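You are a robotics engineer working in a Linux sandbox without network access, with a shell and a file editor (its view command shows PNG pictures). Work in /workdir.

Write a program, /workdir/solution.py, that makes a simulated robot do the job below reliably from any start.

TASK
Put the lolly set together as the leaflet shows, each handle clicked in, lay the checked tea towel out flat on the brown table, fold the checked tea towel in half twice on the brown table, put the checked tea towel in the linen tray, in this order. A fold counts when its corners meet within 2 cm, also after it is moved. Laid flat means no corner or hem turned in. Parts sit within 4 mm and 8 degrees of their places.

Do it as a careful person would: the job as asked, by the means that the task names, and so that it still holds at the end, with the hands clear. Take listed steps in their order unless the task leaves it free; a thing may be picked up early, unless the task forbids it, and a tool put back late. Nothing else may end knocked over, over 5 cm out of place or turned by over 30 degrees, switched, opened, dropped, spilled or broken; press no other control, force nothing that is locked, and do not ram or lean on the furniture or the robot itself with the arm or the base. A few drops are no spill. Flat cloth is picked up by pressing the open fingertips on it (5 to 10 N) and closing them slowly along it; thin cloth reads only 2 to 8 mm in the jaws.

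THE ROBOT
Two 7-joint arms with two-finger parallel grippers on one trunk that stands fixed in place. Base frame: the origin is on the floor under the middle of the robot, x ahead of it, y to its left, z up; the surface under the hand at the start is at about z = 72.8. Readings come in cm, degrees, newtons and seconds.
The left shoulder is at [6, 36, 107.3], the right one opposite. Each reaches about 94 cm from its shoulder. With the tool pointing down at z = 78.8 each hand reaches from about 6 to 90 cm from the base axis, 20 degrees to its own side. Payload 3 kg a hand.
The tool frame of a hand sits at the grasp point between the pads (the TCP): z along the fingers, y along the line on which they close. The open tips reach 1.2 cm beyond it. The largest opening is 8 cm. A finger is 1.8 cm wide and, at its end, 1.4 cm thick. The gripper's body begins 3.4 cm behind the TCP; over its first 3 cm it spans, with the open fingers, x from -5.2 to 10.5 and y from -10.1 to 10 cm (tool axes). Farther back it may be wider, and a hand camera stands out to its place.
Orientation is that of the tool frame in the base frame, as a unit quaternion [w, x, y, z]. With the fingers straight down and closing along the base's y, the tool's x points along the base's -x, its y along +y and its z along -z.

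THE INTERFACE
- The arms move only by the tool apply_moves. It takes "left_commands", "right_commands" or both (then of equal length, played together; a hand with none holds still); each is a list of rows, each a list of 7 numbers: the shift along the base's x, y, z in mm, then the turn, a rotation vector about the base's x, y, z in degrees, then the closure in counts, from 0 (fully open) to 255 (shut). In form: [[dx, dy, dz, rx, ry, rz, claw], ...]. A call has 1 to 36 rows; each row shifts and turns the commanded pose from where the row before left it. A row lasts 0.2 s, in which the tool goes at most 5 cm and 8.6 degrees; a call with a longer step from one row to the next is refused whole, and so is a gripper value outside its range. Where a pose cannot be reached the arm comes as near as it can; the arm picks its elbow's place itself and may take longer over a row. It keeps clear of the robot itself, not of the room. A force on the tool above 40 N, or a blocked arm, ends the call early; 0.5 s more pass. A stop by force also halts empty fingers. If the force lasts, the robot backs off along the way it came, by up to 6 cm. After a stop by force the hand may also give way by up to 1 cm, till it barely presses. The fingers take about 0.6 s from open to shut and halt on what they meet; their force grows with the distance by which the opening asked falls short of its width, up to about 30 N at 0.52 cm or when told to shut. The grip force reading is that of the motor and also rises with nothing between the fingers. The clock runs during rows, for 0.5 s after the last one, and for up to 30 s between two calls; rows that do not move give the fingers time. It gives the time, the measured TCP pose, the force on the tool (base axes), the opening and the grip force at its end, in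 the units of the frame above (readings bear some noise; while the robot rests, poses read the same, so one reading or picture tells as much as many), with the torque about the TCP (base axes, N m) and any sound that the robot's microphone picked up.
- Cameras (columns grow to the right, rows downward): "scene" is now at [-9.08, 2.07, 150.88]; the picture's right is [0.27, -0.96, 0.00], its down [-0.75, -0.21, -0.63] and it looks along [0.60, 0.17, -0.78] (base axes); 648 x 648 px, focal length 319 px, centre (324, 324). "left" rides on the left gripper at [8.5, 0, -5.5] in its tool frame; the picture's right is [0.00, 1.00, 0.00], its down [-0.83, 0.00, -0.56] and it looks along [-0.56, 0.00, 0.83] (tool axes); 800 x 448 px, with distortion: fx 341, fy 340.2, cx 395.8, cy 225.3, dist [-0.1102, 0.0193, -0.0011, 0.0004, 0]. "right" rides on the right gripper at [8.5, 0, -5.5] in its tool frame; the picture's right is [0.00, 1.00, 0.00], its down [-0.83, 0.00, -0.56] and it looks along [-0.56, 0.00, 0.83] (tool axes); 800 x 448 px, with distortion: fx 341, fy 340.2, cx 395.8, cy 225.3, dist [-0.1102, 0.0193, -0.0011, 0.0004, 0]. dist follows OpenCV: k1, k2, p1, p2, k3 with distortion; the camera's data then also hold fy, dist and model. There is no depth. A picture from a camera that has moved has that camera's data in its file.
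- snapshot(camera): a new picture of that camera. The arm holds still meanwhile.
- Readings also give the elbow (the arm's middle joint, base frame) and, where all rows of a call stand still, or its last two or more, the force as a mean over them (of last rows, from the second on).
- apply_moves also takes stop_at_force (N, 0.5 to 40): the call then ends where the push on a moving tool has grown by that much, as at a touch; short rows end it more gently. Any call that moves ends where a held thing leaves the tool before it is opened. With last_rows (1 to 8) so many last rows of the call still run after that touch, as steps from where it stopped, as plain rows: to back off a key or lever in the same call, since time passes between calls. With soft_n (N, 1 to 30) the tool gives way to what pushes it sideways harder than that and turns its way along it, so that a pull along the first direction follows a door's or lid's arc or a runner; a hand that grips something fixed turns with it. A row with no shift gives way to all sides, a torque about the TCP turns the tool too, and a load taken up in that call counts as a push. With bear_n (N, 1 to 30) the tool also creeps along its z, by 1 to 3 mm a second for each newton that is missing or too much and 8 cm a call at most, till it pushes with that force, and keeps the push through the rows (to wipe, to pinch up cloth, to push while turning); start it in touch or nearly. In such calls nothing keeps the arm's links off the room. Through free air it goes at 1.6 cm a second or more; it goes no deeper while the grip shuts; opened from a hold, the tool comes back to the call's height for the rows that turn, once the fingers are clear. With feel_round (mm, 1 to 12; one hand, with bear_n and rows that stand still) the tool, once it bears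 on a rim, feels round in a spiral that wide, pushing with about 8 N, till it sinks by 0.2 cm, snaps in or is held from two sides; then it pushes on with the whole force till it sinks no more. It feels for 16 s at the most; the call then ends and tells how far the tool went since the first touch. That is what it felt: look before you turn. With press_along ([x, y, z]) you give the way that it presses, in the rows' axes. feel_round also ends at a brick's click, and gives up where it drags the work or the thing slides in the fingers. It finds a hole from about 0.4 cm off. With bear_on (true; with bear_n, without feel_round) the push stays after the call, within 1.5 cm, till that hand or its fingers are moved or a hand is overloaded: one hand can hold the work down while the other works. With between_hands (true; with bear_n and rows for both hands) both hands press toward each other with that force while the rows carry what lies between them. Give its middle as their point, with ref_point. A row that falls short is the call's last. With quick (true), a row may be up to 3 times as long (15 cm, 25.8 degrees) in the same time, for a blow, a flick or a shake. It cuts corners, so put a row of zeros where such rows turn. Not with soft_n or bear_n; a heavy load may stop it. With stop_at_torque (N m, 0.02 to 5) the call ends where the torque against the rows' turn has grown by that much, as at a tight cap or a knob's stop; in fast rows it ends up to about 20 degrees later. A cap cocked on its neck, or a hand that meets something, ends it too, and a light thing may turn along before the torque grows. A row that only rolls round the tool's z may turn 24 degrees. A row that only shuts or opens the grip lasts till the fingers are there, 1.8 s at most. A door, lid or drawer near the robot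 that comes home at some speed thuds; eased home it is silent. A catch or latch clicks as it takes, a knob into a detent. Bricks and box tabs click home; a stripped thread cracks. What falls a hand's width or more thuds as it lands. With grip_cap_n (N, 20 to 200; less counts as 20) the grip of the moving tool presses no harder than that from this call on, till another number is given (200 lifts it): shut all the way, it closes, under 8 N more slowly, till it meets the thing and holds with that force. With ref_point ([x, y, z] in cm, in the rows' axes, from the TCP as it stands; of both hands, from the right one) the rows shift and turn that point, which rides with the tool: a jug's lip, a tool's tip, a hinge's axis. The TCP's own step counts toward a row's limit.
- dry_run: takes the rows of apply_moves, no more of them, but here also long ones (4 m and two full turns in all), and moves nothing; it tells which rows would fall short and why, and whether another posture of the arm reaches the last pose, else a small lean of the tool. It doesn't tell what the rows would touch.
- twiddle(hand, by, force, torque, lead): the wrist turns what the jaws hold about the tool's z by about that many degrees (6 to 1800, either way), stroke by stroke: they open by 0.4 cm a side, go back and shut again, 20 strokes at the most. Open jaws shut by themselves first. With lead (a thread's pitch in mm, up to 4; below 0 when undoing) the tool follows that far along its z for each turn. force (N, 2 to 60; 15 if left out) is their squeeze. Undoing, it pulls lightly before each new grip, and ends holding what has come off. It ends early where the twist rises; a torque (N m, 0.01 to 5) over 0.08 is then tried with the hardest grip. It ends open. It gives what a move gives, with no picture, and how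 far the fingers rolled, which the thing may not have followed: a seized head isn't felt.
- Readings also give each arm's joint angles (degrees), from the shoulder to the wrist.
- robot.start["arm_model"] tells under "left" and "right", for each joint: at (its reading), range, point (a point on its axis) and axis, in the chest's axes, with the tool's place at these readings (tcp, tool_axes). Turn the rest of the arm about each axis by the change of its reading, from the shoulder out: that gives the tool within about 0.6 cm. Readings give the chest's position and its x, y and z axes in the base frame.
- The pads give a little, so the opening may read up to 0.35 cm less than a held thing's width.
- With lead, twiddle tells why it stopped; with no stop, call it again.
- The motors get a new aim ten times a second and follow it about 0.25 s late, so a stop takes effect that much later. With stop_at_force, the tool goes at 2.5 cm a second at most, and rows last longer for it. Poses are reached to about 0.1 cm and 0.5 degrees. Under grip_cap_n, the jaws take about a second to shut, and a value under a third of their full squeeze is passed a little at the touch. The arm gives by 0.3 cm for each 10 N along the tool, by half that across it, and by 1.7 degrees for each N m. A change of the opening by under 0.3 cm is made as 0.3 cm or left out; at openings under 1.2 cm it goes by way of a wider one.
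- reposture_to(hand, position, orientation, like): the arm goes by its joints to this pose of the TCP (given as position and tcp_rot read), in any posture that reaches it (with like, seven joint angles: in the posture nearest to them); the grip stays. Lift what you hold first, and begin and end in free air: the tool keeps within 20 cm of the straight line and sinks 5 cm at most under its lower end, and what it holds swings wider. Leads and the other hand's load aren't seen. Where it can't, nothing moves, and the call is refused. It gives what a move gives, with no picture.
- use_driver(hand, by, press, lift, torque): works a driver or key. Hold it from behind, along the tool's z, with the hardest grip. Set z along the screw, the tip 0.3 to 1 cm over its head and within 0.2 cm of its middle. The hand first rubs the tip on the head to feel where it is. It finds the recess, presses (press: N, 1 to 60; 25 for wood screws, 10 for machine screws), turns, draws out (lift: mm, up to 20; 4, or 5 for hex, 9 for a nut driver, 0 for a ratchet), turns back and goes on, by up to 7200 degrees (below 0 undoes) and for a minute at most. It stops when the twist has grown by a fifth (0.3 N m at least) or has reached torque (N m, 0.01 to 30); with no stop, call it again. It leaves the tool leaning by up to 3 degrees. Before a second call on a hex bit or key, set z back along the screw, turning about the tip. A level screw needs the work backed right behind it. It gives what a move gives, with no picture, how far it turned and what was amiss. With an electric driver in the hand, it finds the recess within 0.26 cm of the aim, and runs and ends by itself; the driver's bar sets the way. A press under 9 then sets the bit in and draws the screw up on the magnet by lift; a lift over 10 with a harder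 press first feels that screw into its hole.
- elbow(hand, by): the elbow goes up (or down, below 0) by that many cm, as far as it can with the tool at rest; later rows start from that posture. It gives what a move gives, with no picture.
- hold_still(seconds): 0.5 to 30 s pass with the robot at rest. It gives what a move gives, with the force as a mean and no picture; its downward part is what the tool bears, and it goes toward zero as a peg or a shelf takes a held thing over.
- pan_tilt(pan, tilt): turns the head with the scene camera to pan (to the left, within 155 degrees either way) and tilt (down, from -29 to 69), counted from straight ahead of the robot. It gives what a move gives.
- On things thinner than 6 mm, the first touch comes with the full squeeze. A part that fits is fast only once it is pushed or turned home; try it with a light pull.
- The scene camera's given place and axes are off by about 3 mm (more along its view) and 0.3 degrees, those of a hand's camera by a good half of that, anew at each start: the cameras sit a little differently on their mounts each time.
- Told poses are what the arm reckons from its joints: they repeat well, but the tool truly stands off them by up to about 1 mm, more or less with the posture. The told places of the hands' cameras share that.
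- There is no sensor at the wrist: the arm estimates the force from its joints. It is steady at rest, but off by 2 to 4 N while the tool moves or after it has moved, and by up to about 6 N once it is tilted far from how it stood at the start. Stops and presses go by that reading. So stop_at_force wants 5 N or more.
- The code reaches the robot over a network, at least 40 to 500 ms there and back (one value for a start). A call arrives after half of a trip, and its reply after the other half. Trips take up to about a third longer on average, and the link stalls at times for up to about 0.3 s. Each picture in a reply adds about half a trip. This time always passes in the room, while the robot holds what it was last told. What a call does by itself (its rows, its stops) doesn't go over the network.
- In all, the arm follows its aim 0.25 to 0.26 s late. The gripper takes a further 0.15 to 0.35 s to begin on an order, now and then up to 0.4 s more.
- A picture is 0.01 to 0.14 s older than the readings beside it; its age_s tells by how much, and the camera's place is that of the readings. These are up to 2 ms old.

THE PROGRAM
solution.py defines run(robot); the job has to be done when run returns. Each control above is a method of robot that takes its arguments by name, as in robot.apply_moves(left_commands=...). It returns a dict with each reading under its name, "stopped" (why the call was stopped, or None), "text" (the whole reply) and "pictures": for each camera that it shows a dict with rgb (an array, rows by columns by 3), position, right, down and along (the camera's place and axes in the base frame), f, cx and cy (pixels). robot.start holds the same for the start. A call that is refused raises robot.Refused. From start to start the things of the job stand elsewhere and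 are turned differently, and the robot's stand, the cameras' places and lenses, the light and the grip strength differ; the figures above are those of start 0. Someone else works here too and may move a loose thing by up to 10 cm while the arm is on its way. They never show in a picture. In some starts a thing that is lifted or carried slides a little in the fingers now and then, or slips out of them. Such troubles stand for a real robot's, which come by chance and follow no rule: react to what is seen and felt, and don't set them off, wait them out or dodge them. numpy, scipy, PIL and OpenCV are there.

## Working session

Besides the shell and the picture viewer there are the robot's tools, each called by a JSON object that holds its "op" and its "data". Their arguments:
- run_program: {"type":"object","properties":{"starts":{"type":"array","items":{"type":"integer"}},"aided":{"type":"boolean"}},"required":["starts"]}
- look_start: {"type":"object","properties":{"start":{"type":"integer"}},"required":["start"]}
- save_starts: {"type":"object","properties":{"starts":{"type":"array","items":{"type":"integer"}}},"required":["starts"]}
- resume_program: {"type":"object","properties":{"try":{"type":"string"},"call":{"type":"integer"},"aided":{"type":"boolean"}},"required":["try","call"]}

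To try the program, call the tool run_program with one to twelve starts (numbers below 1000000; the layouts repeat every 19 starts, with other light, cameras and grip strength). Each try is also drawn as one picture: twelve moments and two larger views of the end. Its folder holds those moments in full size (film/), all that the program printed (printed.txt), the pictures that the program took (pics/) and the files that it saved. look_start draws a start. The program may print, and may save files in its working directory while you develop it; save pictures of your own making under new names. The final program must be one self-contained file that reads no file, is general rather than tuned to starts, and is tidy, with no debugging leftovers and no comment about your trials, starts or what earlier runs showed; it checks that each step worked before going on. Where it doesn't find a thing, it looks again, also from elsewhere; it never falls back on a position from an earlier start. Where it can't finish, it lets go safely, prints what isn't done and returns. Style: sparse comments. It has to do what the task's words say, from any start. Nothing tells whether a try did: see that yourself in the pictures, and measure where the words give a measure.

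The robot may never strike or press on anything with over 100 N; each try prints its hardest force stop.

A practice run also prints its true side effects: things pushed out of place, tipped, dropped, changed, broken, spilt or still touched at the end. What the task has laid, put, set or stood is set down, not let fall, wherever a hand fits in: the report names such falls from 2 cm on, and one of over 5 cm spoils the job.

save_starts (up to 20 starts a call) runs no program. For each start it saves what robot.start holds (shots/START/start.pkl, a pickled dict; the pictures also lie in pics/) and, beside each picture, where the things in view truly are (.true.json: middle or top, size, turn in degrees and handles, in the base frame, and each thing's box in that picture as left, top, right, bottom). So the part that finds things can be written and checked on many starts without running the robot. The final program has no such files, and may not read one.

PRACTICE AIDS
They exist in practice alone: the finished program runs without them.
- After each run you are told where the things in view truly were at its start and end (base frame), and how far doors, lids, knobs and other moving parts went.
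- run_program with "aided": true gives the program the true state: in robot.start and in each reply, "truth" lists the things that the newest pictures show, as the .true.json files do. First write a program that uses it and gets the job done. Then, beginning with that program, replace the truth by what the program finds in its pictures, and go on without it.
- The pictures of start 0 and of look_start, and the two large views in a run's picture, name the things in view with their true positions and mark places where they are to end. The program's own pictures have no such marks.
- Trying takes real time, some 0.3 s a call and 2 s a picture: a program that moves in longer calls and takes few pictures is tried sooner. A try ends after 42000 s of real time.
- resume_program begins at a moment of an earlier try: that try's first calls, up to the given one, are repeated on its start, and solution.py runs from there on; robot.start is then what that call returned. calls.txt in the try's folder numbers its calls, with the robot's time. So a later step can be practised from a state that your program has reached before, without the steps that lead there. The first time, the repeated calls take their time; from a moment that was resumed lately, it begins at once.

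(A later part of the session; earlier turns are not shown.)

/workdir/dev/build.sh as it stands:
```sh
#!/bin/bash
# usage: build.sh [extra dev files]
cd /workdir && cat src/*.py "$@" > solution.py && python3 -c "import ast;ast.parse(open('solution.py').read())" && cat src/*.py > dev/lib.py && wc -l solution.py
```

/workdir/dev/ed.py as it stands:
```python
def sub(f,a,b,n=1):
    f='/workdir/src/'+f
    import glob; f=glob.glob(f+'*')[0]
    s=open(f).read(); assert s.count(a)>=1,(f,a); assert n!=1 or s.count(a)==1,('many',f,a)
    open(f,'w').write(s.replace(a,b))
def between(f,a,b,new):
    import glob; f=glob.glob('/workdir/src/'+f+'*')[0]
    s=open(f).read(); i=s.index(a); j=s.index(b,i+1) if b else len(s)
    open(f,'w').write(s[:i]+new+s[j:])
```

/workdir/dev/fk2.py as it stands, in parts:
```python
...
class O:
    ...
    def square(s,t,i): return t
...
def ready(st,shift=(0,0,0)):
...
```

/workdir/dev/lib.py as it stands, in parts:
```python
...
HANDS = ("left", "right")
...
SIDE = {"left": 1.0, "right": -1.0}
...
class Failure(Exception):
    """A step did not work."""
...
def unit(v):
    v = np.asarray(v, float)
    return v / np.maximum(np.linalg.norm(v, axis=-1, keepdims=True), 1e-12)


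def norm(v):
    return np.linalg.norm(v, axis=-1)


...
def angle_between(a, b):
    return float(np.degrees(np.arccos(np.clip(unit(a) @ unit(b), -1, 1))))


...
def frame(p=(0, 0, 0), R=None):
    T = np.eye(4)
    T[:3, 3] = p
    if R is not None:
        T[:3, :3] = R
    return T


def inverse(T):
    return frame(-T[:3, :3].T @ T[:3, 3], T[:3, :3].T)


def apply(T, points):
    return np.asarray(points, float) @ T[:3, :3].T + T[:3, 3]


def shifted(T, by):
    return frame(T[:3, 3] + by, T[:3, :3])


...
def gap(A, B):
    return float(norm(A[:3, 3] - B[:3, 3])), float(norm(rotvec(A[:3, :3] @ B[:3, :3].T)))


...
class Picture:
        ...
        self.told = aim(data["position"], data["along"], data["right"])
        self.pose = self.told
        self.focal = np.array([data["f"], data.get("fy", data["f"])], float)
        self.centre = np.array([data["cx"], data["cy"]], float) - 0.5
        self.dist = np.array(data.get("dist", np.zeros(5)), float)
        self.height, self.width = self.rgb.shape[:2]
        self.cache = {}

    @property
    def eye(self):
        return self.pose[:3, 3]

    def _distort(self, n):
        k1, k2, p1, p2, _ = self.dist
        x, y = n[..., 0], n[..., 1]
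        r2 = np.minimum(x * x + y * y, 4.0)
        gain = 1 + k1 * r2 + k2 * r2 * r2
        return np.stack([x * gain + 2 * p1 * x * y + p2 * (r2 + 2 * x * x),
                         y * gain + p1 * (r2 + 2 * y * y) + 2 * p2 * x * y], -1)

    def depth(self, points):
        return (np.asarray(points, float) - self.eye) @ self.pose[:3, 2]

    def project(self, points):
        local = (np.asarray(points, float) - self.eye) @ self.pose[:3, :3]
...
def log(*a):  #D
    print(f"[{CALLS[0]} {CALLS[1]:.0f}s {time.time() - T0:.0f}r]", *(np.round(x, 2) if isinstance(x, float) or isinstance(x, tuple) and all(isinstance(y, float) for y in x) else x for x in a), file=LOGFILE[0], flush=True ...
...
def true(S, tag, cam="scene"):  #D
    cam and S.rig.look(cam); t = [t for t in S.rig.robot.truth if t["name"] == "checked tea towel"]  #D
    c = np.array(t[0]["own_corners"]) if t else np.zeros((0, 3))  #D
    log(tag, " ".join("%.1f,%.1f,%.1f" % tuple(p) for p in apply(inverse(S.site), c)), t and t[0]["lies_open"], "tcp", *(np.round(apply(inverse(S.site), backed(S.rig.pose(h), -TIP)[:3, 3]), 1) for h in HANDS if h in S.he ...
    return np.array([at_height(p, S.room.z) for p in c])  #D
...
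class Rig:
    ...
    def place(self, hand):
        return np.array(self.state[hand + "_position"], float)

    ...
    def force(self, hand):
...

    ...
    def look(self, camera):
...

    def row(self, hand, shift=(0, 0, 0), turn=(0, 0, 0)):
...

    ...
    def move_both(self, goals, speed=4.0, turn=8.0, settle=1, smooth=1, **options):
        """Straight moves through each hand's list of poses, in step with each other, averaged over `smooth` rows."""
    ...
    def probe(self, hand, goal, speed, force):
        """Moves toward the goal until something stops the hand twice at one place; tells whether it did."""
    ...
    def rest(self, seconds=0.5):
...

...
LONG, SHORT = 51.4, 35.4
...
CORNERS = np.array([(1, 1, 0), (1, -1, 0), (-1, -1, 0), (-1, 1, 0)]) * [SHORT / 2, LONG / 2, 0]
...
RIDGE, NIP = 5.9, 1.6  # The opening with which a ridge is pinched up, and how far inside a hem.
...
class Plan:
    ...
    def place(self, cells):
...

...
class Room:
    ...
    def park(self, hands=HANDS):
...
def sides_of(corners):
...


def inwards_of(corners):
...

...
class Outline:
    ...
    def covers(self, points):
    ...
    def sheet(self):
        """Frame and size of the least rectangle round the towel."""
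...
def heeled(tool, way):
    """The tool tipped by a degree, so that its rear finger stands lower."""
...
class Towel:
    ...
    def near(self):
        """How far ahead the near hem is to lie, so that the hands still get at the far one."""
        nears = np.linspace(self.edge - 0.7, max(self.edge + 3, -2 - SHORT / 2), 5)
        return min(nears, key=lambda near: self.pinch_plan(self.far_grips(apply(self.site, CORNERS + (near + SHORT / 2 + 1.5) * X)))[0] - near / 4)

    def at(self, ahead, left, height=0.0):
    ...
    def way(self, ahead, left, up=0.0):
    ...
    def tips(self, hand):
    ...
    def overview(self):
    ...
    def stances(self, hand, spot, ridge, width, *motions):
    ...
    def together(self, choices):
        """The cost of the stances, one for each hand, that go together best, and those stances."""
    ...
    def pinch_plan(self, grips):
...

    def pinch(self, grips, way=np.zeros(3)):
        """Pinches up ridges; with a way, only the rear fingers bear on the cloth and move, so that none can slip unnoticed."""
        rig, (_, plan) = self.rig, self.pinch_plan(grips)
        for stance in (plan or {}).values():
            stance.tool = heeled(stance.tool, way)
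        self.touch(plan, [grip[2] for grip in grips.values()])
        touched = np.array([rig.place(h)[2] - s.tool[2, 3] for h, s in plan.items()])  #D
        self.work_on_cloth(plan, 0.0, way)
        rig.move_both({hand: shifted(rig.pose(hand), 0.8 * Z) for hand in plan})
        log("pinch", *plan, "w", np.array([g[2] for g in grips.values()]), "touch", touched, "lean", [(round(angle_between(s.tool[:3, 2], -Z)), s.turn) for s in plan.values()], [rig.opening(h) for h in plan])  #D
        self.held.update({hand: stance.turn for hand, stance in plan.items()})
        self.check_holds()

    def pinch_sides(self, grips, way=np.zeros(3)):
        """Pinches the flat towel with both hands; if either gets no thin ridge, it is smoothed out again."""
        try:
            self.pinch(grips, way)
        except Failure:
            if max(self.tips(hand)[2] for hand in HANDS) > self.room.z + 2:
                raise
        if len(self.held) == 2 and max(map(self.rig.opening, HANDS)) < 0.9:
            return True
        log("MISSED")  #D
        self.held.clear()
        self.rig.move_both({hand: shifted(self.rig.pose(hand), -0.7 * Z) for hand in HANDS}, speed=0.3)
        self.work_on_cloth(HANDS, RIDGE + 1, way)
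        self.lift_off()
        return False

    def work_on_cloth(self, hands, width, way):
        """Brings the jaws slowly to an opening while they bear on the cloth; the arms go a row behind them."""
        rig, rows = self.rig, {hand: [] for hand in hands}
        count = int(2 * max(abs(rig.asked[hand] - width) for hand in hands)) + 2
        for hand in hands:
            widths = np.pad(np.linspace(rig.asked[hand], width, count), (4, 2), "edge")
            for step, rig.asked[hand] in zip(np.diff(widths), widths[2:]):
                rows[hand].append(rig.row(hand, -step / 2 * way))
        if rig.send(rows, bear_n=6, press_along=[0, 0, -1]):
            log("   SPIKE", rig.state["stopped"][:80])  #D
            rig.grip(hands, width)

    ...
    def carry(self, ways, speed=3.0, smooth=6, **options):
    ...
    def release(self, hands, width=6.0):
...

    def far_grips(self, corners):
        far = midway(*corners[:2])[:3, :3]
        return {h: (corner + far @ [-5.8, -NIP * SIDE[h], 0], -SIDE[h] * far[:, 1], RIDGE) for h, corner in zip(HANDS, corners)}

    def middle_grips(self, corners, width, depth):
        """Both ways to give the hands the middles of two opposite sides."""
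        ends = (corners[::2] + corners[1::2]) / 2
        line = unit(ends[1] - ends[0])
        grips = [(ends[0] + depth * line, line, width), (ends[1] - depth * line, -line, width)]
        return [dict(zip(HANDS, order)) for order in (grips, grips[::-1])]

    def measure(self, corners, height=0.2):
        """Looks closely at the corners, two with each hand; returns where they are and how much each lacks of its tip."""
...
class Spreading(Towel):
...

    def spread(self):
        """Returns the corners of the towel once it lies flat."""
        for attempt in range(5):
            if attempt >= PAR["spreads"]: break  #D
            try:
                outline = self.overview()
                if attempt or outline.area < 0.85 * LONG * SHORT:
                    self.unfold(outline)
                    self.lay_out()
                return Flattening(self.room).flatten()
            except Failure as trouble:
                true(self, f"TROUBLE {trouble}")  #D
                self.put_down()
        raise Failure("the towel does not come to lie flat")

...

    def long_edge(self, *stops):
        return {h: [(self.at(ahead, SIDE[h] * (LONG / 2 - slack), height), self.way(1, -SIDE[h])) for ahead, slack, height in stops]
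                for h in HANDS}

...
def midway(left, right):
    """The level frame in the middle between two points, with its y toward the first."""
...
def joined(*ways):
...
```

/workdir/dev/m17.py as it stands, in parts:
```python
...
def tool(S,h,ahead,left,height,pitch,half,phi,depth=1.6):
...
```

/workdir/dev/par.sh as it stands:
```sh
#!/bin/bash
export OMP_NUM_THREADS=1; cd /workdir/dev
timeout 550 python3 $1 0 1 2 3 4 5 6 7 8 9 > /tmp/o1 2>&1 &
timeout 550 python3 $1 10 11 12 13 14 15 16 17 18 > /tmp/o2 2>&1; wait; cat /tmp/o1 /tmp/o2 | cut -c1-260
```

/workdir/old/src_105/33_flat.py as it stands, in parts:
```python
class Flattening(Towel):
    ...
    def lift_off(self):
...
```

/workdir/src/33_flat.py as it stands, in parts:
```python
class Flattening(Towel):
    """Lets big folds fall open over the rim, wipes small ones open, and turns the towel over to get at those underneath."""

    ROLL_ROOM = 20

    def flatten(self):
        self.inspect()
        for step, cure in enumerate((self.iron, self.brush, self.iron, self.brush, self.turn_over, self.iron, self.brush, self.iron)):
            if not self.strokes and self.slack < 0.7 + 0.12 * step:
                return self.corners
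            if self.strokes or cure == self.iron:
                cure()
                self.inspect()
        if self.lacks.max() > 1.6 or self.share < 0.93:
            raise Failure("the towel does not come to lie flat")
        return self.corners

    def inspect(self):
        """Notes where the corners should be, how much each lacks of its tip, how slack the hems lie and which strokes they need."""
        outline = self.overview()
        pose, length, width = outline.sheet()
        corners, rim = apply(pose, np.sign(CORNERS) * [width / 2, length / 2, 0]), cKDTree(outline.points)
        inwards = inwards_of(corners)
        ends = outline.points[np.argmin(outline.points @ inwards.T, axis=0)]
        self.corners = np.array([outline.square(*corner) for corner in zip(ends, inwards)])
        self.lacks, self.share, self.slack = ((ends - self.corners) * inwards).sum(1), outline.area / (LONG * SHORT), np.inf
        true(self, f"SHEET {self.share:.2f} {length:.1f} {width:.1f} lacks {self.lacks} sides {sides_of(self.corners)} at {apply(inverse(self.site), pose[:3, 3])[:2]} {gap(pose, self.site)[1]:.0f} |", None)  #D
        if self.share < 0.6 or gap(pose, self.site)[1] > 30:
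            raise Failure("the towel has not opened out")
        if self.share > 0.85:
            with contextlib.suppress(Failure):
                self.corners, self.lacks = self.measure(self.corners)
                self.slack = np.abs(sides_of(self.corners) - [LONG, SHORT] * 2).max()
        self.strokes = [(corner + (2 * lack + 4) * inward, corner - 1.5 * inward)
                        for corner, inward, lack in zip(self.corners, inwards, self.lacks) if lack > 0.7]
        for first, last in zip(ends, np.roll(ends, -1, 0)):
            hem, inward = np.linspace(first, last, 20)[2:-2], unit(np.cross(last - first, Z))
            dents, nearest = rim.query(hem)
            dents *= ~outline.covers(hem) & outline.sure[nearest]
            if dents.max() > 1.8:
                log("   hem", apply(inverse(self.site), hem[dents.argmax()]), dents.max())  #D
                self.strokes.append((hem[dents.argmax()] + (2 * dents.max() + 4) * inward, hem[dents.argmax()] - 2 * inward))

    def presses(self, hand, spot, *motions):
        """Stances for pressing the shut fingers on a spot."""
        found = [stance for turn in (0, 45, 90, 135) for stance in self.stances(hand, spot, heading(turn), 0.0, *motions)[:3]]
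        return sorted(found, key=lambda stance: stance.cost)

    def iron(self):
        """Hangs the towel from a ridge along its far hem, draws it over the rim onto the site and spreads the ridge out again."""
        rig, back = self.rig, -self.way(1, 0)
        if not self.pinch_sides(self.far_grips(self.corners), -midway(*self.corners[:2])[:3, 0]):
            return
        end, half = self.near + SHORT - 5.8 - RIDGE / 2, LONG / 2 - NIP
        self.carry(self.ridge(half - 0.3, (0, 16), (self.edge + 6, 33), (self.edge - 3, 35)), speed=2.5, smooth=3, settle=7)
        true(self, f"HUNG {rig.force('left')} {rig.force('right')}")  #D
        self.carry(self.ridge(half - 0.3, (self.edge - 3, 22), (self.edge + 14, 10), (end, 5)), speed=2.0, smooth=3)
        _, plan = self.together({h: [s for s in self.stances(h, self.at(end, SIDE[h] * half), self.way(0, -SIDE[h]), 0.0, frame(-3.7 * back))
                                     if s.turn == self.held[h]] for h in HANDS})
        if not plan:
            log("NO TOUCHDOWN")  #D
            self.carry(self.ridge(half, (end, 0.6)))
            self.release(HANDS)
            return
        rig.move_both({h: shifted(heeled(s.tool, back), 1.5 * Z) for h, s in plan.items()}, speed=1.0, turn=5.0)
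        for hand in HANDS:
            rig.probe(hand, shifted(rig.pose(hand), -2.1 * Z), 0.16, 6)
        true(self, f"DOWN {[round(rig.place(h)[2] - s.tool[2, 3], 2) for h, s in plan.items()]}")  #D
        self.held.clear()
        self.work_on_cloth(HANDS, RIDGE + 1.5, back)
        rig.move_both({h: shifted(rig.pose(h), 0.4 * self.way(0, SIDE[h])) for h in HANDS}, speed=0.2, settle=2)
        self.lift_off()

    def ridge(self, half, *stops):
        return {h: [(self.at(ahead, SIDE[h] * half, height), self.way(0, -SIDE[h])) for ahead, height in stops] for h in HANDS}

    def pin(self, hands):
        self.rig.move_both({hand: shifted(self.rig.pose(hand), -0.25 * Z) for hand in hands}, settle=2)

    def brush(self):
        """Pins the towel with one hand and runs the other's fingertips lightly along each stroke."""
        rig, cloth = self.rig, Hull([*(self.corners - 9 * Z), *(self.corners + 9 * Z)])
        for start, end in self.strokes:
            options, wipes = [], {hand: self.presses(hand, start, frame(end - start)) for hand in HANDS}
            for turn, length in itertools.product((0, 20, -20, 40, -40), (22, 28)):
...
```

```bash
cd /workdir/dev && cp ../src/33_flat.py ../old/33_flat_106.py && cat > e.py <<'EOF'
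from ed import *
sub('32','''self.pinch_plan(self.far_grips(apply(self.site, CORNERS + (near + SHORT / 2 + 1.5) * X)))[0] - near / 4)
''','''self.pinch_plan(self.hem_grips(apply(self.site, CORNERS + (near + SHORT / 2 + 1.5) * X), 1))[0] - near / 4)

    @property
    def apart(self):
        return norm(self.tips("left") - self.tips("right"))

    @property
    def pull(self):
        return (self.rig.force("right") - self.rig.force("left")) @ self.way(0, 1) / 2
''')
between('32','''    @property
    def apart(self):
        return norm(self.tips("left") - self.tips("right"))

    @property
    def pull(self):
        return (self.rig.force("right") - self.rig.force("left")) @ self.way(0, 1) / 2

    def spread''','    def spread','')
sub('32','''    def pinch(self, grips, way=np.zeros(3)):
        """Pinches up ridges; with a way, only the rear fingers bear on the cloth and move, so that none can slip unnoticed."""
        rig, (_, plan) = self.rig, self.pinch_plan(grips)
        for stance in (plan or {}).values():
            stance.tool = heeled(stance.tool, way)
''','''    def pinch(self, grips, across=np.zeros(3)):
        """Pinches up ridges. Given the way across from the left hand, only the outer fingers move, and the cloth between them rests."""
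        rig, (_, plan) = self.rig, self.pinch_plan(grips)
        for hand, stance in (plan or {}).items():
            stance.tool = heeled(stance.tool, SIDE[hand] * across)
''')
sub('32','self.work_on_cloth(plan, 0.0, way)','self.work_on_cloth(plan, 0.0, across)')
sub('32','def pinch_sides(self, grips, way=np.zeros(3)):','def pinch_sides(self, grips, across=np.zeros(3)):')
sub('32','self.pinch(grips, way)','self.pinch(grips, across)')
sub('32','self.work_on_cloth(HANDS, RIDGE + 1, way)','self.work_on_cloth(HANDS, RIDGE + 1, across)')
sub('32','def work_on_cloth(self, hands, width, way):','def work_on_cloth(self, hands, width, across):')
sub('32','rig.row(hand, -step / 2 * way)','rig.row(hand, -step / 2 * SIDE[hand] * across)')
between('32','    def far_grips','    def middle_grips','''    def hem_grips(self, corners, side):
        """Grips beside the corners of the far hem (side 1) or the near one (side -1)."""
        ends = corners[::side][:2]
        axes = midway(*ends)[:3, :3]
        return {h: (end - axes @ [side * NIP, SIDE[h] * (RIDGE / 2 + 1.35), 0], -side * axes[:, 0], RIDGE) for h, end in zip(HANDS, ends)}

    def tauten(self, most):
        """Draws the held hem straight without stretching it; returns half the distance that the hands are to keep."""
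        for _ in range(int((most - self.apart) / 0.8)):
            self.rig.move_both({h: shifted(self.rig.pose(h), 0.4 * self.way(0, SIDE[h])) for h in HANDS}, settle=2)
            if self.pull > 4.5:
                break
        log("   taut", self.apart, self.pull)  #D
        return self.apart / 2 - max(self.pull - 1.5, 0) / 8

''')
between('32','    def long_edge',None,'''    def long_edge(self, half, *stops):
        return {h: [(self.at(ahead, SIDE[h] * half, height), self.way(1, -SIDE[h])) for ahead, height in stops] for h in HANDS}

    def lay_out(self):
        """Hangs the towel from its long edge and draws it onto the site from behind."""
        self.carry(joined(self.long_edge(19.7, (-3, 25)), self.long_edge(21, (18, SHORT + 3))))
        half = self.tauten(LONG - 2.4)
        self.carry(self.long_edge(half, (22, SHORT + 0.5)), smooth=2)
        self.rig.rest(1.0)
        true(self, "EDGE"); self.rig.look("left"); self.rig.look("right")  #D
        self.carry(self.long_edge(half - 0.1, (14, SHORT - 5), (self.near + 5, 5), (self.near, 0.6)), speed=3.0, smooth=3)
        self.release(HANDS)


''')
open('../src/33_flat.py','w').write('''class Flattening(Towel):
    """Hangs the towel from whichever long hem lies better, so that the rest falls open, until nothing is turned in."""

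    ROLL_ROOM = 20

    def flatten(self):
        side, (corners, flaws) = -1, self.inspect()
        for step in range(6):
            if flaws.max() < 0.7 + 0.1 * step:
                break
            side = min((1, -1), key=lambda s: flaws[::s][:2].max() + 0.5 * (s == side) + self.pinch_plan(self.hem_grips(corners, s))[0] / 8)
            self.iron(corners, side)
            corners, flaws = self.inspect()
        if flaws.max() > 1.3:
            raise Failure("the towel does not come to lie flat")
        return corners

    def inspect(self):
        """Where the corners should be, and by how much the cloth falls short at each of them or along the hems beside it."""
        outline = self.overview()
        pose, length, width = outline.sheet()
        inwards, rim = inwards_of(apply(pose, CORNERS)), cKDTree(outline.points)
        ends = outline.points[np.argmin(outline.points @ inwards.T, axis=0)]
        corners = np.array([outline.square(*corner) for corner in zip(ends, inwards)])
        flaws, share = ((ends - corners) * inwards).sum(1), outline.area / (LONG * SHORT)
        true(self, f"SHEET {share:.2f} {length:.1f} {width:.1f} lacks {flaws} sides {sides_of(corners)} at {apply(inverse(self.site), pose[:3, 3])[:2]} {gap(pose, self.site)[1]:.0f} |", None)  #D
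        if share < 0.6 or gap(pose, self.site)[1] > 30:
            raise Failure("the towel has not opened out")
        try:
            corners, flaws = self.measure(corners)
        except Failure:
            flaws = np.maximum(flaws, 1.4)
        slack = np.abs(sides_of(corners) - [LONG, SHORT] * 2)
        flaws = np.max([flaws, slack[[0, 0, 2, 2]] - 0.2, np.minimum(slack[[3, 1, 1, 3]], 1.4)], axis=0)
        for first, last in zip(ends, np.roll(ends, -1, 0)):
            hem = np.linspace(first, last, 20)[2:-2]
            dents, nearest = rim.query(hem)
            dents *= ~outline.covers(hem) & outline.sure[nearest]
            np.maximum.at(flaws, cKDTree(ends).query(hem)[1], dents - 0.8)
        log("FLAWS", flaws)  #D
        return corners, flaws

    def hem(self, side, half, *stops):
        return {h: [(self.at(ahead, SIDE[h] * half, height), self.way(-side, 0)) for ahead, height in stops] for h in HANDS}

    def iron(self, corners, side):
        """Hangs the towel from two ridges in a long hem, draws it onto the site and spreads the ridges out again."""
        rig, grips, across = self.rig, self.hem_grips(corners, side), self.way(0, -1)
        log("IRON", side)  #D
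        if not self.pinch_sides(grips, unit(grips["right"][0] - grips["left"][0])):
            return
        if side > 0:
            end = self.near + SHORT - NIP
            lift, lay = ((0, 16), (self.edge + 6, 33), (self.edge - 3, 36)), ((self.edge - 3, 22), (self.edge + 14, 10))
        else:
            end = max(self.near, self.edge + 0.5) + NIP
            lift, lay = ((-3, 22), (18, SHORT + 2), (22, SHORT)), ((14, SHORT - 6),)
        self.carry(self.hem(side, self.apart / 2 - 0.2, *lift), speed=2.5, smooth=4, settle=5)
        half = self.tauten(LONG - 2 * RIDGE - 1)
        true(self, f"HUNG")  #D
        self.carry(self.hem(side, half, *lay, (end - 4 * side, 4), (end, 1)), speed=2.2, smooth=3)
        choices = {h: self.stances(h, self.at(end, SIDE[h] * half), self.way(-side, 0), 0.0, frame(-3.5 * SIDE[h] * across)) for h in HANDS}
        _, plan = self.together({h: [s for s in choices[h] if s.turn == self.held[h]] for h in HANDS})
        if not plan:
            log("NO TOUCHDOWN")  #D
            self.release(HANDS)
            return
        rig.move_both({h: shifted(heeled(s.tool, SIDE[h] * across), 0.9 * Z) for h, s in plan.items()}, speed=1.0, turn=5.0)
        for hand in HANDS:
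            rig.probe(hand, shifted(rig.pose(hand), -1.5 * Z), 0.16, 6)
        true(self, f"DOWN {np.array([rig.place(h)[2] - s.tool[2, 3] for h, s in plan.items()])} {[round(angle_between(s.tool[:3, 2], -Z)) for s in plan.values()]}")  #D
        self.held.clear()
        self.work_on_cloth(HANDS, RIDGE + 1, across)
        self.lift_off()


''')
EOF
python3 e.py && ./build.sh && cat > m25.py <<'EOF'
from fk2 import *
out=[]
def lg(*a):
    t=' '.join(map(str,a))
    if a[0]=='pinch': out.append(str(a[-2]))
    elif 'escape' in t or 'NO TOUCH' in t or 'MISSED' in t: out.append(t.strip()[:1])
lib.log=lg
lib.true=lambda S,t,*a: out.append(t.split('] ')[1]) if t.startswith('DOWN') else None
for st in map(int,sys.argv[1:]):
    room=ready(st,eval(os.environ.get('SH','(0,0,0)'))); S=Flattening(room); out.clear(); t0=time.time()
    c=apply(S.site,CORNERS+(S.near+SHORT/2)*X+.2*Z)
    for side in (1,-1):
      try:
        out.append('| %.1f'%S.pinch_plan(S.hem_grips(c,side))[0]); S.iron(c,side); room.park()
      except Failure as e: out.append(str(e)); S.held.clear()
    print(st,round(S.near-S.edge,1),round(gap(S.site,room.rim)[1]),*out,flush=True)
EOF
./par.sh m25.py
```

```text
2788 solution.py
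0 0.2 0 | 0.2 [(1, 0), (1, 180)] [0, 0] | 0.9 [(35, 0), (1, 0)] [35, 0]
1 2.7 3 | 0.0 [(1, 0), (1, 0)] [0, 0] | 0.0 [(1, 0), (1, 0)] [0, 0]
2 3.0 0 | 0.0 [(1, 0), (1, 0)] [0, 0] | 0.5 [(12, 0), (1, 0)] [12, 0]
3 3.8 3 | 0.0 [(1, 0), (1, 0)] [0, 0] | 0.5 [(12, 0), (1, 0)] [12, 0]
4 4.3 6 | 0.2 [(1, 0), (1, 180)] [0, 0] | 0.3 [(1, 0), (12, 0)] [0, 12]
5 3.8 3 | 0.0 [(1, 0), (1, 0)] [0, 0] | 0.8 [(1, 0), (24, 0)] [0, 24]
6 3.8 3 | 0.3 [(1, 0), (12, 0)] [0, 12] | 1.0 [(35, 0), (1, 0)] [35, 0]
7 3.3 3 | 0.4 [(12, 0), (1, 0)] [12, 0] | 0.3 [(1, 0), (1, 0)] [0, 0]
8 3.0 0 | 0.2 [(1, 0), (1, 180)] [0, 0] | 0.6 [(1, 0), (12, 0)] [0, 12]
9 3.0 0 | 0.0 [(1, 0), (1, 0)] [0, 0] | 1.6 [(24, 0), (35, 0)] [24, 35]
10 2.1 0 | 0.8 [(1, 0), (24, 0)] [0, 35] | 0.8 [(24, 0), (1, 0)] [24, 0]
11 3.0 0 | 1.3 [(1, 0), (12, 180)] [0, 24] | 0.9 [(35, 0), (1, 0)] [35, 0]
12 0.2 3 | 0.5 [(12, 0), (1, 0)] [12, 0] | 0.3 [(1, 0), (12, 0)] [0, 12]
13 3.0 0 | 0.3 [(1, 0), (12, 0)] [0, 24] | 0.3 [(12, 0), (1, 0)] [12, 0]
14 2.1 0 | 0.4 [(12, 0), (1, 0)] [12, 0] | 0.5 [(1, 0), (12, 0)] [0, 12]
15 4.8 6 | 0.7 [(12, 0), (1, 180)] [12, 0] | 0.0 [(1, 0), (1, 0)] [0, 0]
16 4.8 6 | 0.2 [(1, 0), (1, 0)] [0, 0] | 0.0 [(1, 0), (1, 0)] [0, 0]
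17 3.0 0 | 0.3 [(1, 0), (12, 0)] [0, 12] | 0.6 [(12, 0), (1, 0)] [12, 0]
18 3.8 3 | 0.7 [(12, 0), (1, 180)] [12, 0] | 0.4 [(1, 0), (12, 0)] [0, 12]
```

```bash
cd /workdir && sed -n 1,260p src/22_lolly.py | grep -v "#D$"
```

```text
# ---------------------------------------------------------------- the lolly set

class Assembly:
    """The right hand picks each part, the left holds it while the right takes it anew, the right sets it in."""

    def __init__(self, room):
        self.room, self.rig = room, room.rig
        self.misses = []

    def run(self):
        troubled = False
        for _ in range(24):
            try:
                if troubled:
                    self.recover()
                troubled, pictures = False, self.survey()
                if self.straighten(pictures):
                    continue
                if len(self.room.seated) == len(SEATS) and not self.make_room():
                    return
                for index in range(len(SEATS)):
                    if index not in self.room.seated:
                        self.fill(index)
            except Failure as trouble:
                troubled = True
        raise Failure("the lolly set is not complete")

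    def seat(self, index):
        return self.room.stand.pose @ SEATS[index][1]

    def survey(self):
        room, pictures = self.room, []
        for across, distance, yaws in ((-31, 50, (45, 0, -45)), (-8, 46, (60, 15)), (-45, 42, (20, -25)), (-31, 40, (75, -70))):
            pictures += room.look_at("right", apply(room.table.pose, [24, across, 0]), distance, yaws)
            if not room.felt:
                room.feel_table(pictures)
            self.take_stock(pictures)
            if room.stand and len(room.loose) + len(room.seated) == len(SEATS):
                break
        if room.stand is None:
            raise Failure("the lolly stand was not found")
        return pictures

    def take_stock(self, pictures):
        room = self.room
        if room.stand and fit(room.stand, [(p, hiders(p, room.things())) for p in pictures], (0.6, 0.6, 0, 0, 0, 3)) < 0.6:
            room.stand = None
        room.block, room.loose, room.seated = None, [], {}
        room.stand = room.stand or find(STAND, pictures, room.table, room.things())
        if room.stand is None:
            return
        room.stand.pose[2, 3] = room.z
        room.block = find(BLOCK, pictures, room.table, room.things())
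        expected = [Thing(shape, self.seat(k)) for k, (shape, _) in enumerate(SEATS)]
        for index in reversed(range(len(SEATS))):
            if coverage(expected[index], pictures, room.things()) > 0.55:
                room.seated[index] = expected[index]
        for index in reversed(range(len(SEATS))):
            part = None if index in room.seated else find(SEATS[index][0], pictures, room.table, room.things())
            if part:
                room.loose.append(part)

    def straighten(self, pictures):
        """Sets a mould upright that leans in its hole; tells whether there was one."""
        room, rig = self.room, self.rig
        for index, part in room.seated.items():
            if part.shape is HANDLE or part.shape is MOULD and index + 3 not in room.seated:
                seen = Thing(part.shape, part.pose)
                fit(seen, [(p, hiders(p, room.things(part))) for p in pictures], (0, 0, 0, 5, 8, 0),
                    frame(at_height(part.middle, room.z + 4), part.pose[:3, :3]), (8, 5, 3))
                grasp = SETTINGS[part.shape][0]
                setting = self.setting_pose(index, grasp.pose, grasp.width + 1.6)
                if gap(seen.pose, part.pose)[1] > 5.5 and setting:
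                    rig.asked["right"] = grasp.width + (3.6 if part.shape is HANDLE else 2.2)
                    room.travel({"right": shifted(setting[0], 6 * Z)}, {"right": setting[1]})
                    if rig.probe("right", shifted(setting[0], 0.3 * Z), 0.5, 8):
                        raise Failure(f"the fingers met something on the way to a {part.shape.name}")
                    rig.grip("right", grasp.opening)
                    self.close_on("right", part, grasp)
                    self.let_go("right", 1.0)
                    return True
        return False

    def make_room(self):
        """Slides the finished set aside if it stands where the towel is to lie; tells whether it did."""
        room, rig, stand = self.room, self.rig, self.room.stand
        load = [stand, *room.seated.values()]
        sheet, lane = Thing(SHEET, room.towel_site(load)), Thing(LANE, room.rim_site(load))
        rim = stand.skin[np.abs(STAND.skin[:, 2] - 1) < 0.45]
        now = min(sheet.distance(rim).min(), lane.distance(rim).min() + 3)
        if now > 9:
            return False
        others = [t for t in room.things() if t not in load]
        points, moves = skin_of(others), []
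        for x, y, turn in itertools.product(range(-30, 21, 2), range(-40, 1, 2), (0, 12, -12, 24, -24)):
            pose = frame(stand.pose[:3, 3] + [x, y, 0], rot(Z, turn) @ stand.pose[:3, :3])
            there = apply(pose @ inverse(stand.pose), rim)
            free = min(sheet.distance(there).min(), lane.distance(there).min() + 3, 12)
            if free > now + 2 and room.rim_distance(there).min() > 2.5:
                cost = np.hypot(x, y) + abs(turn) / 5 - 4 * free
                moves += [(cost, blend(stand.pose, pose, 0.5), pose), (cost + 3, shifted(pose, [-0.2 * x, -0.8 * y, 0]), pose)]
        plans = sorted((plan for g in SHIFTS[STAND] for plan in self.pick_plans("right", stand, [g])), key=lambda plan: plan[0])
        for _, bend, pose in sorted(moves, key=lambda move: move[0]):
            steps = [blend(a, b, share) @ inverse(stand.pose) for a, b in ((stand.pose, bend), (bend, pose))
                     for share in np.linspace(0.2, 1, 5)]
            if min(clearance(others, apply(step, rim)) for step in steps) < min(1.2, clearance(others, rim)):
                continue
            for plan in plans:
                tools = [step @ stand.pose @ plan[3].pose for step in steps]
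                joints, slack = rig.arms["right"].solve(tools + [backed(tools[-1], 9)], plan[4])
                if slack.min() > 6 and all(min(clearance(hand_parts(t, OPEN), points), room.arm_room("right", q, points)) > 0.6
                                           for t, q in zip(tools, joints)):
                    self.take(*plan[1:])
                    hold = room.carried.pop("right")[1]
                    rig.move("right", [shifted(p @ hold, 0.1 * Z) for p in (stand.pose, bend, pose)], speed=0.8, turn=2.0)
                    stand.pose = rig.pose("right") @ inverse(hold)
                    self.reseat()
                    self.let_go("right", 1.4)
                    return True
        return False

    def fill(self, index):
        shape = SEATS[index][0]
        settings = [g for g in SETTINGS[shape] if self.setting_pose(index, g.pose, g.width)]
        if not settings:
            raise Failure(f"the place of a {shape.name} is out of reach")
        relays = [Grasp(r.pose, r.width, r.cost + self.next_grasp(r, settings)[0]) for r in RELAYS[shape]]
        parts = [part for part in self.room.loose if part.shape is shape]
        plans = [plan for part in parts for plan in self.pick_plans("right", part, PICKS[shape], relays)]
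        if min((plan[0] for plan in plans), default=np.inf) > 1.0 + 0.5 * (shape is not HANDLE):
            shifts = [plan for part in parts for hand in HANDS for plan in self.pick_plans(hand, part, SHIFTS[shape])]
            if not shifts:
                raise Failure(f"no {shape.name} is within reach")
            self.pick(*min(shifts, key=lambda plan: plan[0])[1:])
            raise Failure(f"a {shape.name} has to be put down where there is more room")
        self.pick(*min(plans, key=lambda plan: plan[0])[1:])
        self.hand_over("right", relays)
        self.hand_over("left", settings)
        self.insert(index)

    @staticmethod
    def next_grasp(held, choices):
        """The best grasp for the second hand beside the first, with its cost."""
        best = (np.inf, None)
        for grasp in sorted(choices, key=lambda g: g.cost):
            if grasp.cost >= best[0]:
                break
            cost = grasp.cost + tightness(hand_gap(held.pose, held.width, grasp.pose, grasp.width), 1.0)
            if cost < best[0]:
                best = cost, grasp
        return best

    def pick_plans(self, hand, part, choices, relays=None):
        room, arm = self.room, self.rig.arms[hand]
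        picks = [g for g in choices if (part.pose @ g.pose)[2, 2] < (-0.6 if relays else -0.45)]
        tools = [self.pick_pose(part, g) for g in picks]
        if not picks:
            return []
        joints, slack = arm.solve(tools)
        slack = np.minimum(slack, arm.solve([backed(t, 10) for t in tools], joints)[1])
        points, plans = room.obstacles(part), []
        costs = [g.cost + max(20 - s, 0) / 30 + 0.4 * sum(np.less(gap(tool, miss), (1.5, 20)).all() for miss in self.misses)
                 for g, s, tool in zip(picks, slack, tools)]
        for k in np.argsort(costs):
            if slack[k] < 4 or any(plan[0] <= costs[k] for plan in plans):
                continue
            parts = [p for back in (0, 3, 6, 10) for p in hand_parts(backed(tools[k], back), picks[k].opening)]
            free = min(clearance(parts, points), parts[2].lowest - room.z, room.arm_room(hand, joints[k], points))
            if gap(tools[k], part.pose @ picks[k].pose)[0] > 0.9 or free > 0 and clearance(parts, part.skin) < 0.15:
                continue
            cost = costs[k] + tightness(free, 1.2) + 0.5 * (clearance(parts, room.heap) < 0)
            if np.isfinite(cost) and relays:
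                cost += self.next_grasp(picks[k], relays)[0]
            if np.isfinite(cost):
                plans.append((cost, hand, part, picks[k], joints[k]))
        return plans

    def pick_pose(self, part, grasp):
        tool = part.pose @ grasp.pose
        lowest = min(f.lowest for f in fingers(tool, grasp.opening))
        return shifted(tool, max(0.0, self.room.z + 0.15 - lowest) * Z)

    def take(self, hand, part, grasp, joints):
        room, rig = self.room, self.rig
        rig.asked[hand] = grasp.opening
        self.misses.append(self.pick_pose(part, grasp))
        room.travel({hand: backed(self.pick_pose(part, grasp), 10), OTHER[hand]: room.home(OTHER[hand])}, {hand: joints})
        planned = part.middle
        for back in (2.5, 0.0):
            picture = rig.look(hand)
            share = fit(part, [(picture, hiders(picture, room.things()))],
                        (0.4, 0.4, 0.2, 5, 5, 5) if part.leaning else (0.6, 0.6, 0.03, 0, 0, 6), reaches=(14, 8, 4, 3))
            if share < (0.45 if back else 0.3) or norm(planned - part.middle) > 0.9:
                raise Failure(f"a {part.shape.name} is not where it was")
            tool = backed(self.pick_pose(part, grasp), back)
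            rig.probe(hand, tool, 0.5, 8)
            if not rig.is_at(hand, tool, 0.4):
                raise Failure(f"the fingers met something on the way to a {part.shape.name}")
        self.close_on(hand, part, grasp)
        self.misses.pop()

    def pick(self, hand, part, grasp, joints):
        room, rig = self.room, self.rig
        self.take(hand, part, grasp, joints)
        room.loose.remove(part)
        if clearance([room.stand], part.skin) < 0.5:
            # The stand's sides are open, and a part may reach under its top.
            points = skin_of(room.solids(hand, rig.pose(hand)))
            away = max((2.5 * heading(a) for a in range(0, 360, 20)), key=lambda by: clearance(room.things(), points + by))
            room.go({hand: shifted(rig.pose(hand), away + 0.1 * Z)}, speed=0.6)
        room.go({hand: shifted(rig.pose(hand), 2 * Z)}, speed=1.0)

    def close_on(self, hand, part, grasp):
        width = self.rig.grip(hand, 0.0)
        if not max(grasp.width - 0.5, 0.05) < width < grasp.span + 0.4:
            self.rig.grip(hand, grasp.opening)
            raise Failure(f"the {hand} hand did not get hold of a {part.shape.name}")
        self.room.carried[hand] = part.shape, inverse(part.pose) @ self.rig.pose(hand)

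    def watch(self, hand, pictures):
        """Finds how the part truly sits in the hand, where it may have slid or turned."""
        room, rig = self.room, self.rig
        shape, hold = room.carried[hand]
        tool = pictures[0].tool
        views = [(p, hiders(p, room.things()) + hand_parts(rig.pose(OTHER[p.camera]), rig.opening(OTHER[p.camera])))
                 for p in pictures]
        fits = []
        for x, z, turn in itertools.product((0, 0.7, -0.7), (0, 0.7, -0.5), (0, 18, -18)):
            part = Thing(shape, tool @ twist([x, 0, z, 0, turn, 0]) @ inverse(hold))
            share = fit(part, views, (0.3, 0.08, 0.3, 1.5, 6, 1.5), tool, (14, 8, 5, 3), shape is MOULD)
            length = sum(match_outline(part, picture, 3, others)[3] for picture, others in views)
            fits.append(((share - 0.15) * length * (1 - np.dot(gap(part.pose @ hold, tool), (1 / 8, 1 / 80))), share, part))
            if fits[0][1] > 0.72:
                break
        _, top, best = max(fits, key=lambda f: f[0])
        if top < 0.4:
            raise Failure(f"the {shape.name} is not to be seen in the {hand} hand")
        room.carried[hand] = shape, inverse(best.pose) @ tool
        return best

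    def meeting(self, giver, shape, holds):
        """A pose of the part, low over the middle of the table, at which both hands reach their holds with ease."""
        room, rig = self.room, self.rig
        spots, rim, free = room.free_spots((44, 78), (-26, 24))
        ground = (0.45 * np.maximum(20 - rim, 0) + 0.35 * np.maximum(8 - free, 0) + 0.05 * norm(spots[:, :2] - [56, 0])
                  + 0.05 * norm((spots - rig.place(giver))[:, :2]))
        left, right = holds["left"][:3, 2], holds["right"][:3, 2]
```

```bash
cd /workdir && grep -v "stops so far" runs/106_start17/log.txt | sed -n 1,200p | grep -iE "put|cost|shift|plan" | head -16 | cut -c1-200; echo; grep -v "stops so far" runs/106_start8/log.txt | awk -F'[[ ]' '$2>=545' | head -12 | cut -c1-260; sed -n 556,566p runs/106_start8/calls.txt | cut -c1-200
```

```text
[24 38s 53r] fill 0 cost 0.45
[55 97s 115r] fill 0 cost 0.45
[91 171s 190r] fill 1 cost 0.45
[126 235s 261r] fill 2 cost 1.01
[162 302s 330r] fill 3 cost 0.0
[197 368s 399r] fill 4 cost 0.92
[231 439s 477r] fill 5 cost 0.86
[279 529s 564r] TROUBLE a handle has to be put down where there is more room
[285 541s 575r]   put down left [65.68  3.14 75.54] [65.73  3.09 75.24] [-0.26 -0.1  -0.96]
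[303 576s 603r] TROUBLE a handle has to be put down where there is more room
[308 586s 613r]   put down left [70.83  4.06 74.29] [70.83  4.05 74.31] [-0.02 -0.01 -1.  ]
[326 621s 650r] TROUBLE a handle has to be put down where there is more room
[331 630s 661r]   put down left [70.64  5.07 74.41] [70.65  5.05 74.61] [-0.02 -0.01 -1.  ]
[350 664s 694r] TROUBLE a handle has to be put down where there is more room
[355 674s 703r]   put down left [70.37  4.9  75.42] [70.41  4.95 75.4 ] [ 0.21  0.08 -0.97]
[374 707s 730r] TROUBLE a handle has to be put down where there is more room

[545 1297s 2133r] pinch left w [6.8] touch [0.07] lean [(0, 180)] [0.33]
[547 1305s 2156r] hang 61.4 | 2.2,-7.2,53.4 -4.0,-12.2,57.9 2.9,-12.4,18.1 3.6,-9.8,15.7 0.1 tcp [ -0.  -12.9  66.1]
[551 1318s 2193r] corner right [11.57 10.44] 104 angle 108 off 1.0 | 7.0,25.2,27.5 -1.0,32.2,29.4 0.4,15.9,0.9 -1.1,14.9,0.1 0.16 tcp [-0.  29.1 39.1]
[557 1340s 2253r] pinch right w [7.4] touch [-0.05] lean [(0, 0)] [0.33]
[561 1351s 2292r] clock: 1351.2
left_joint angles: [48.4, 26.3, -44.0, 83.5, -163.5, -32.5, -64.3]
left hand out of reach, approached as far as the arm can: row 1 (row 1: joint 5, 6 at its end (1 is at the shoulder); short by 0.7 cm and 7.0 degrees)
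right_joint angles: [-2.4, 15.5, 14.5, 94.4, -4.2, 70.5, -73.4]
left joints allow a turn about the tool's z of: [140.0, -190.0]
right joints allow a turn about the tool's z of: [190.0, -140.0]
chest position: [-0.0, 0.04, 107.3]
chest axes: [[1.0, 0.0, 0.0], [0.0, 1.0, -0.0001], [0.0, 0.0001, 1.0]]
556 1339.1 s apply_moves
557 1340.1 s apply_moves
558 1347.5 s apply_moves
559 1349.4 s apply_moves
560 1350.3 s apply_moves
561 1351.2 s apply_moves
562 1351.4 s snapshot
563 1352.6 s apply_moves
564 1353.5 s apply_moves
565 1354.4 s apply_moves
566 1355.6 s apply_moves
```

```bash
cd /workdir && sed -n '/def recover/,$p' src/22_lolly.py | grep -v "#D$"; sed -n '/def check(/,/def look_at/p' src/18_room.py; sed -n '/^class Arm/,$p' src/00_core.py
```

```text
    def recover(self):
        room, rig = self.room, self.rig
        rig.rest()
        holders = [hand for hand in room.carried if rig.opening(hand) > 0.06][:1]
        room.carried = {hand: room.carried[hand] for hand in holders}
        for hand in set(HANDS) - set(holders):
            if rig.asked[hand] == 0:
                rig.grip(hand, rig.opening(hand) + 2 * JAW_ROOM)
            rig.move(hand, backed(rig.pose(hand), 8), speed=2.0)
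        for hand in holders:
            if room.hand_room(room.solids(hand, rig.pose(hand)), room.obstacles()) < 1:
                rig.move(hand, shifted(rig.pose(hand), 5 * Z), speed=1.5)
            self.put_down(hand)
        room.park()
        room.find_furniture()


def tightness(room, enough):
    return np.inf if room < 0.12 else 2 * max(1 - room / enough, 0) ** 2


    def check(self, stopped, goals):
        if stopped:
            raise Failure(f"a move was stopped: {stopped}")
        if not all(self.rig.is_at(h, goal, 0.6) for h, goal in goals.items()):
            log(self.rig.state["text"])  #D
            raise Failure("a hand did not get to its goal")

    def home(self, hand):
        return down([42, 50 * SIDE[hand], self.z + 48], 0, 20)

    def park(self, hands=HANDS):
        rig = self.rig
        for _ in range(4):
            with contextlib.suppress(Failure):
                return self.travel({h: self.home(h) for h in hands})
            log("PARK escape")  #D
            rig.move_both({h: [shifted(rig.pose(h), 4 * Z + out * unit(self.home(h)[:3, 3] - rig.place(h))) for out in (0, 7)]
                           for h in hands}, speed=1.5)
        raise Failure("the arms do not get clear")

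    def vantage(self, hand, target, distance, yaw, lean=-12):
        """The reachable pose nearest to the wished one from which a hand's camera looks at the target."""
        poses, costs = [], []
        for turn, tilt, scale in itertools.product((0, 20, -20, 45, -45), (0, 12, -12, 24, -24, 40), (1, 0.8, 1.2)):
            tool = down((0, 0, 0), yaw + turn, lean + tilt)
            camera = tool @ self.rig.mounts[hand]
            poses.append(shifted(tool, target - scale * distance * camera[:3, 2] - camera[:3, 3]))
            costs.append(abs(turn) + abs(tilt) + 60 * abs(scale - 1))
        joints, slack = self.rig.arms[hand].solve(poses)
        points = self.obstacles()
        for k in np.argsort(costs + 2 * np.maximum(22 - slack, 0)):
            if slack[k] > 3 and min(self.hand_room(hand_parts(poses[k], OPEN), points),
                                    self.arm_room(hand, joints[k], points),
                                    self.room_between({hand: joints[k], OTHER[hand]: self.rig.joints(OTHER[hand])})) > 2.5:
                return poses[k]
        return None

    def look_at(self, hand, target, distance, yaws, lean=-12):
class Arm:
    """Kinematics of one arm, for choosing poses and postures that it reaches with ease."""

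    def __init__(self, start, hand):
        model = start["arm_model"][hand]
        chest = frame(start["chest position"], np.array(start["chest axes"]).T)
        self.zero = np.array(model["at"], float)
        self.low, self.high = np.array(model["range"], float).T
        self.points = apply(chest, model["point"])
        self.axes = unit(np.array(model["axis"]) @ chest[:3, :3].T)
        self.tool = read_pose(start, hand)
        self.shoulder = self.points[0]
        self.rest = self.zero * [0, 0, 0, 1, 0, 1, 0]
        self.skews = np.array([np.cross(np.eye(3), a) for a in self.axes])

    def forward(self, joints):
        turns = np.radians(np.atleast_2d(joints) - self.zero)
        R, p = np.tile(np.eye(3), (len(turns), 1, 1)), np.zeros((len(turns), 3))
        points, axes = [], []
        for turn, point, axis, K in zip(turns.T[..., None, None], self.points, self.axes, self.skews):
            points.append(R @ point + p)
            axes.append(R @ axis)
            R = R @ (np.eye(3) + np.sin(turn) * K + (1 - np.cos(turn)) * (K @ K))
            p = points[-1] - R @ point
        return R @ self.tool[:3, 3] + p, R @ self.tool[:3, :3], np.stack(points, 1), np.stack(axes, 1)

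    def tool_at(self, joints):
        p, R, _, _ = self.forward(joints)
        return frame(p[0], R[0])

    def balls(self, joints):
        """Centres of balls of ARM_RADIUS that cover the arm down to the wrist."""
        _, tool, points, axes = self.forward(joints)
        shoulder, elbow, wrist, flange = (points[:, k] for k in (1, 3, 5, 6))
        lines = ((shoulder, elbow, 4), (elbow, wrist, 6), (wrist - 3 * axes[:, 5], wrist + 3 * axes[:, 5], 2),
                 (flange - 12 * tool[..., 2], flange - 8 * tool[..., 2], 2))
        return np.concatenate([np.linspace(a, b, n, axis=1) for a, b, n in lines], 1)

    def housings(self, joints):
        """Centres of further balls, for what sticks out sideways at the shoulder and the elbow."""
        _, _, (points,), (axes,) = self.forward(joints)
        return [points[k] + side * reach * axes[k] for k, reach in ((1, 7.5), (3, 5.5)) for side in (1, -1)]

    def span(self, points):
        return norm((points - self.shoulder)[..., :2])

    def roll_room(self, joints):
        return min(joints[6] - self.low[6], self.high[6] - joints[6])

    def path(self, first, last, start, goal, shares):
        """Poses from `start` to `goal` while the joints turn evenly from `first` to `last`."""
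        poses = [frame(p, R) for p, R in zip(*self.forward(first + shares[:, None] * (last - first))[:2])]
        errors = inverse(poses[0]) @ start, inverse(poses[-1]) @ goal
        return [pose @ blend(*errors, share) for pose, share in zip(poses, shares)]

    def solve(self, poses, seed=None, rounds=40):
        """Joint angles for each pose and their distance from the limits (below 0: out of reach)."""
        poses = np.asarray(poses).reshape(-1, 4, 4)
        if seed is None:
            q = np.tile(self.rest, (len(poses), 1))
            out = poses[:, :3, 3] - self.shoulder
            q[:, 0] = np.degrees(np.arctan2(out[:, 1], out[:, 0])) * np.sign(self.axes[0, 2])
            _, R, _, axes = self.forward(q)
            quat = Rotation.from_matrix(poses[:, :3, :3] @ R.transpose(0, 2, 1)).as_quat()
            roll = 2 * np.degrees(np.arctan2((quat[:, :3] * axes[:, 6]).sum(1), quat[:, 3]))
            middle = (self.low[6] + self.high[6]) / 2
            q[:, 6] = middle + wrap(roll - middle)
        else:
            q = np.broadcast_to(seed, (len(poses), 7)).astype(float)
        for k in range(rounds + 1):
            p, R, points, axes = self.forward(q)
            turn = Rotation.from_matrix(poses[:, :3, :3] @ R.transpose(0, 2, 1)).as_rotvec()
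            error = np.hstack([(poses[:, :3, 3] - p) / 40, turn])
            if k == rounds:
                break
            J = np.concatenate([np.cross(axes, p[:, None] - points) / 40, axes], 2).transpose(0, 2, 1)
            ease = (self.rest - q) * [0, 0, 0.3, 0, 0.03, 0, 0]
            ease += 0.5 * (np.maximum(self.low + 25 - q, 0) - np.maximum(q - self.high + 25, 0))
            ease = np.radians(ease)[..., None] * (k < rounds - 6)
            step = ease + J.transpose(0, 2, 1) @ np.linalg.solve(
                J @ J.transpose(0, 2, 1) + 0.002 * np.eye(6), error[..., None] - J @ ease)
            step = np.degrees(step[..., 0])
            q = np.clip(q + step / np.maximum(np.abs(step).max(1, keepdims=True) / 20, 1), self.low, self.high)
        slack = np.minimum(q - self.low, self.high - q)
        slack[:, 3] = np.minimum(slack[:, 3], q[:, 3] - 30)
        return q, np.where(norm(error) < 0.004, slack.min(1), -1.0 - 100 * norm(error))


def read_pose(reply, hand):
    w, x, y, z = reply[hand + "_tcp_rot"]
    return frame(reply[hand + "_position"], Rotation.from_quat([x, y, z, w]).as_matrix())
```

```bash
cd /workdir && grep -E "^\[(56[2-9]|57[0-9]) |out of reach|left_joint" runs/106_start8/log.txt | head -16 | cut -c1-230
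```

```text
left_joint angles: [48.4, 26.3, -44.0, 83.5, -163.5, -32.5, -64.3]
left hand out of reach, approached as far as the arm can: row 1 (row 1: joint 5, 6 at its end (1 is at the shoulder); short by 0.7 cm and 7.0 degrees)
[562 1351s 2293r] TROUBLE a hand did not get to its goal 15.4,25.4,22.2 12.0,22.3,28.3 10.4,-23.5,30.5 11.2,-24.2,20.2 0.2 tcp [12.7 22.4 38.5] [ 13.1 -22.6  36.6]
[565 1354s 2302r] clock: 1354.4
left_joint angles: [48.2, 26.6, -42.5, 84.7, -162.8, -32.8, -65.3]
left hand out of reach, approached as far as the arm can: row 1 (row 1: joint 5, 6 at its end (1 is at the shoulder); short by 2.9 cm and 4.0 degrees)
[568 1359s 2318r] clock: 1359.0
left_joint angles: [42.4, 43.8, -18.4, 84.9, -163.1, -32.7, -69.1]
left hand out of reach, approached as far as the arm can: row 2 (row 2: joint 5, 6 at its end (1 is at the shoulder); short by 3.3 cm and 4.0 degrees)
[572 1365s 2339r] clock: 1364.6
left_joint angles: [41.2, 44.5, -17.1, 84.3, -162.8, -32.8, -71.3]
left hand out of reach, approached as far as the arm can: row 1 (row 1: joint 5, 6 at its end (1 is at the shoulder); short by 3.5 cm and 7.0 degrees)
[575 1369s 2355r] clock: 1369.0
left_joint angles: [42.1, 40.7, -17.9, 87.2, -163.2, -32.6, -71.3]
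left hand out of reach, approached as far as the arm can: row 1 (row 1: joint 5, 6 at its end (1 is at the shoulder); short by 1.2 cm and 1.0 degrees)
[577 1372s 2357r]   elbow left [-35.78   8.47   8.89] [-35.78   8.46   8.88] [56.14 89.98]
```

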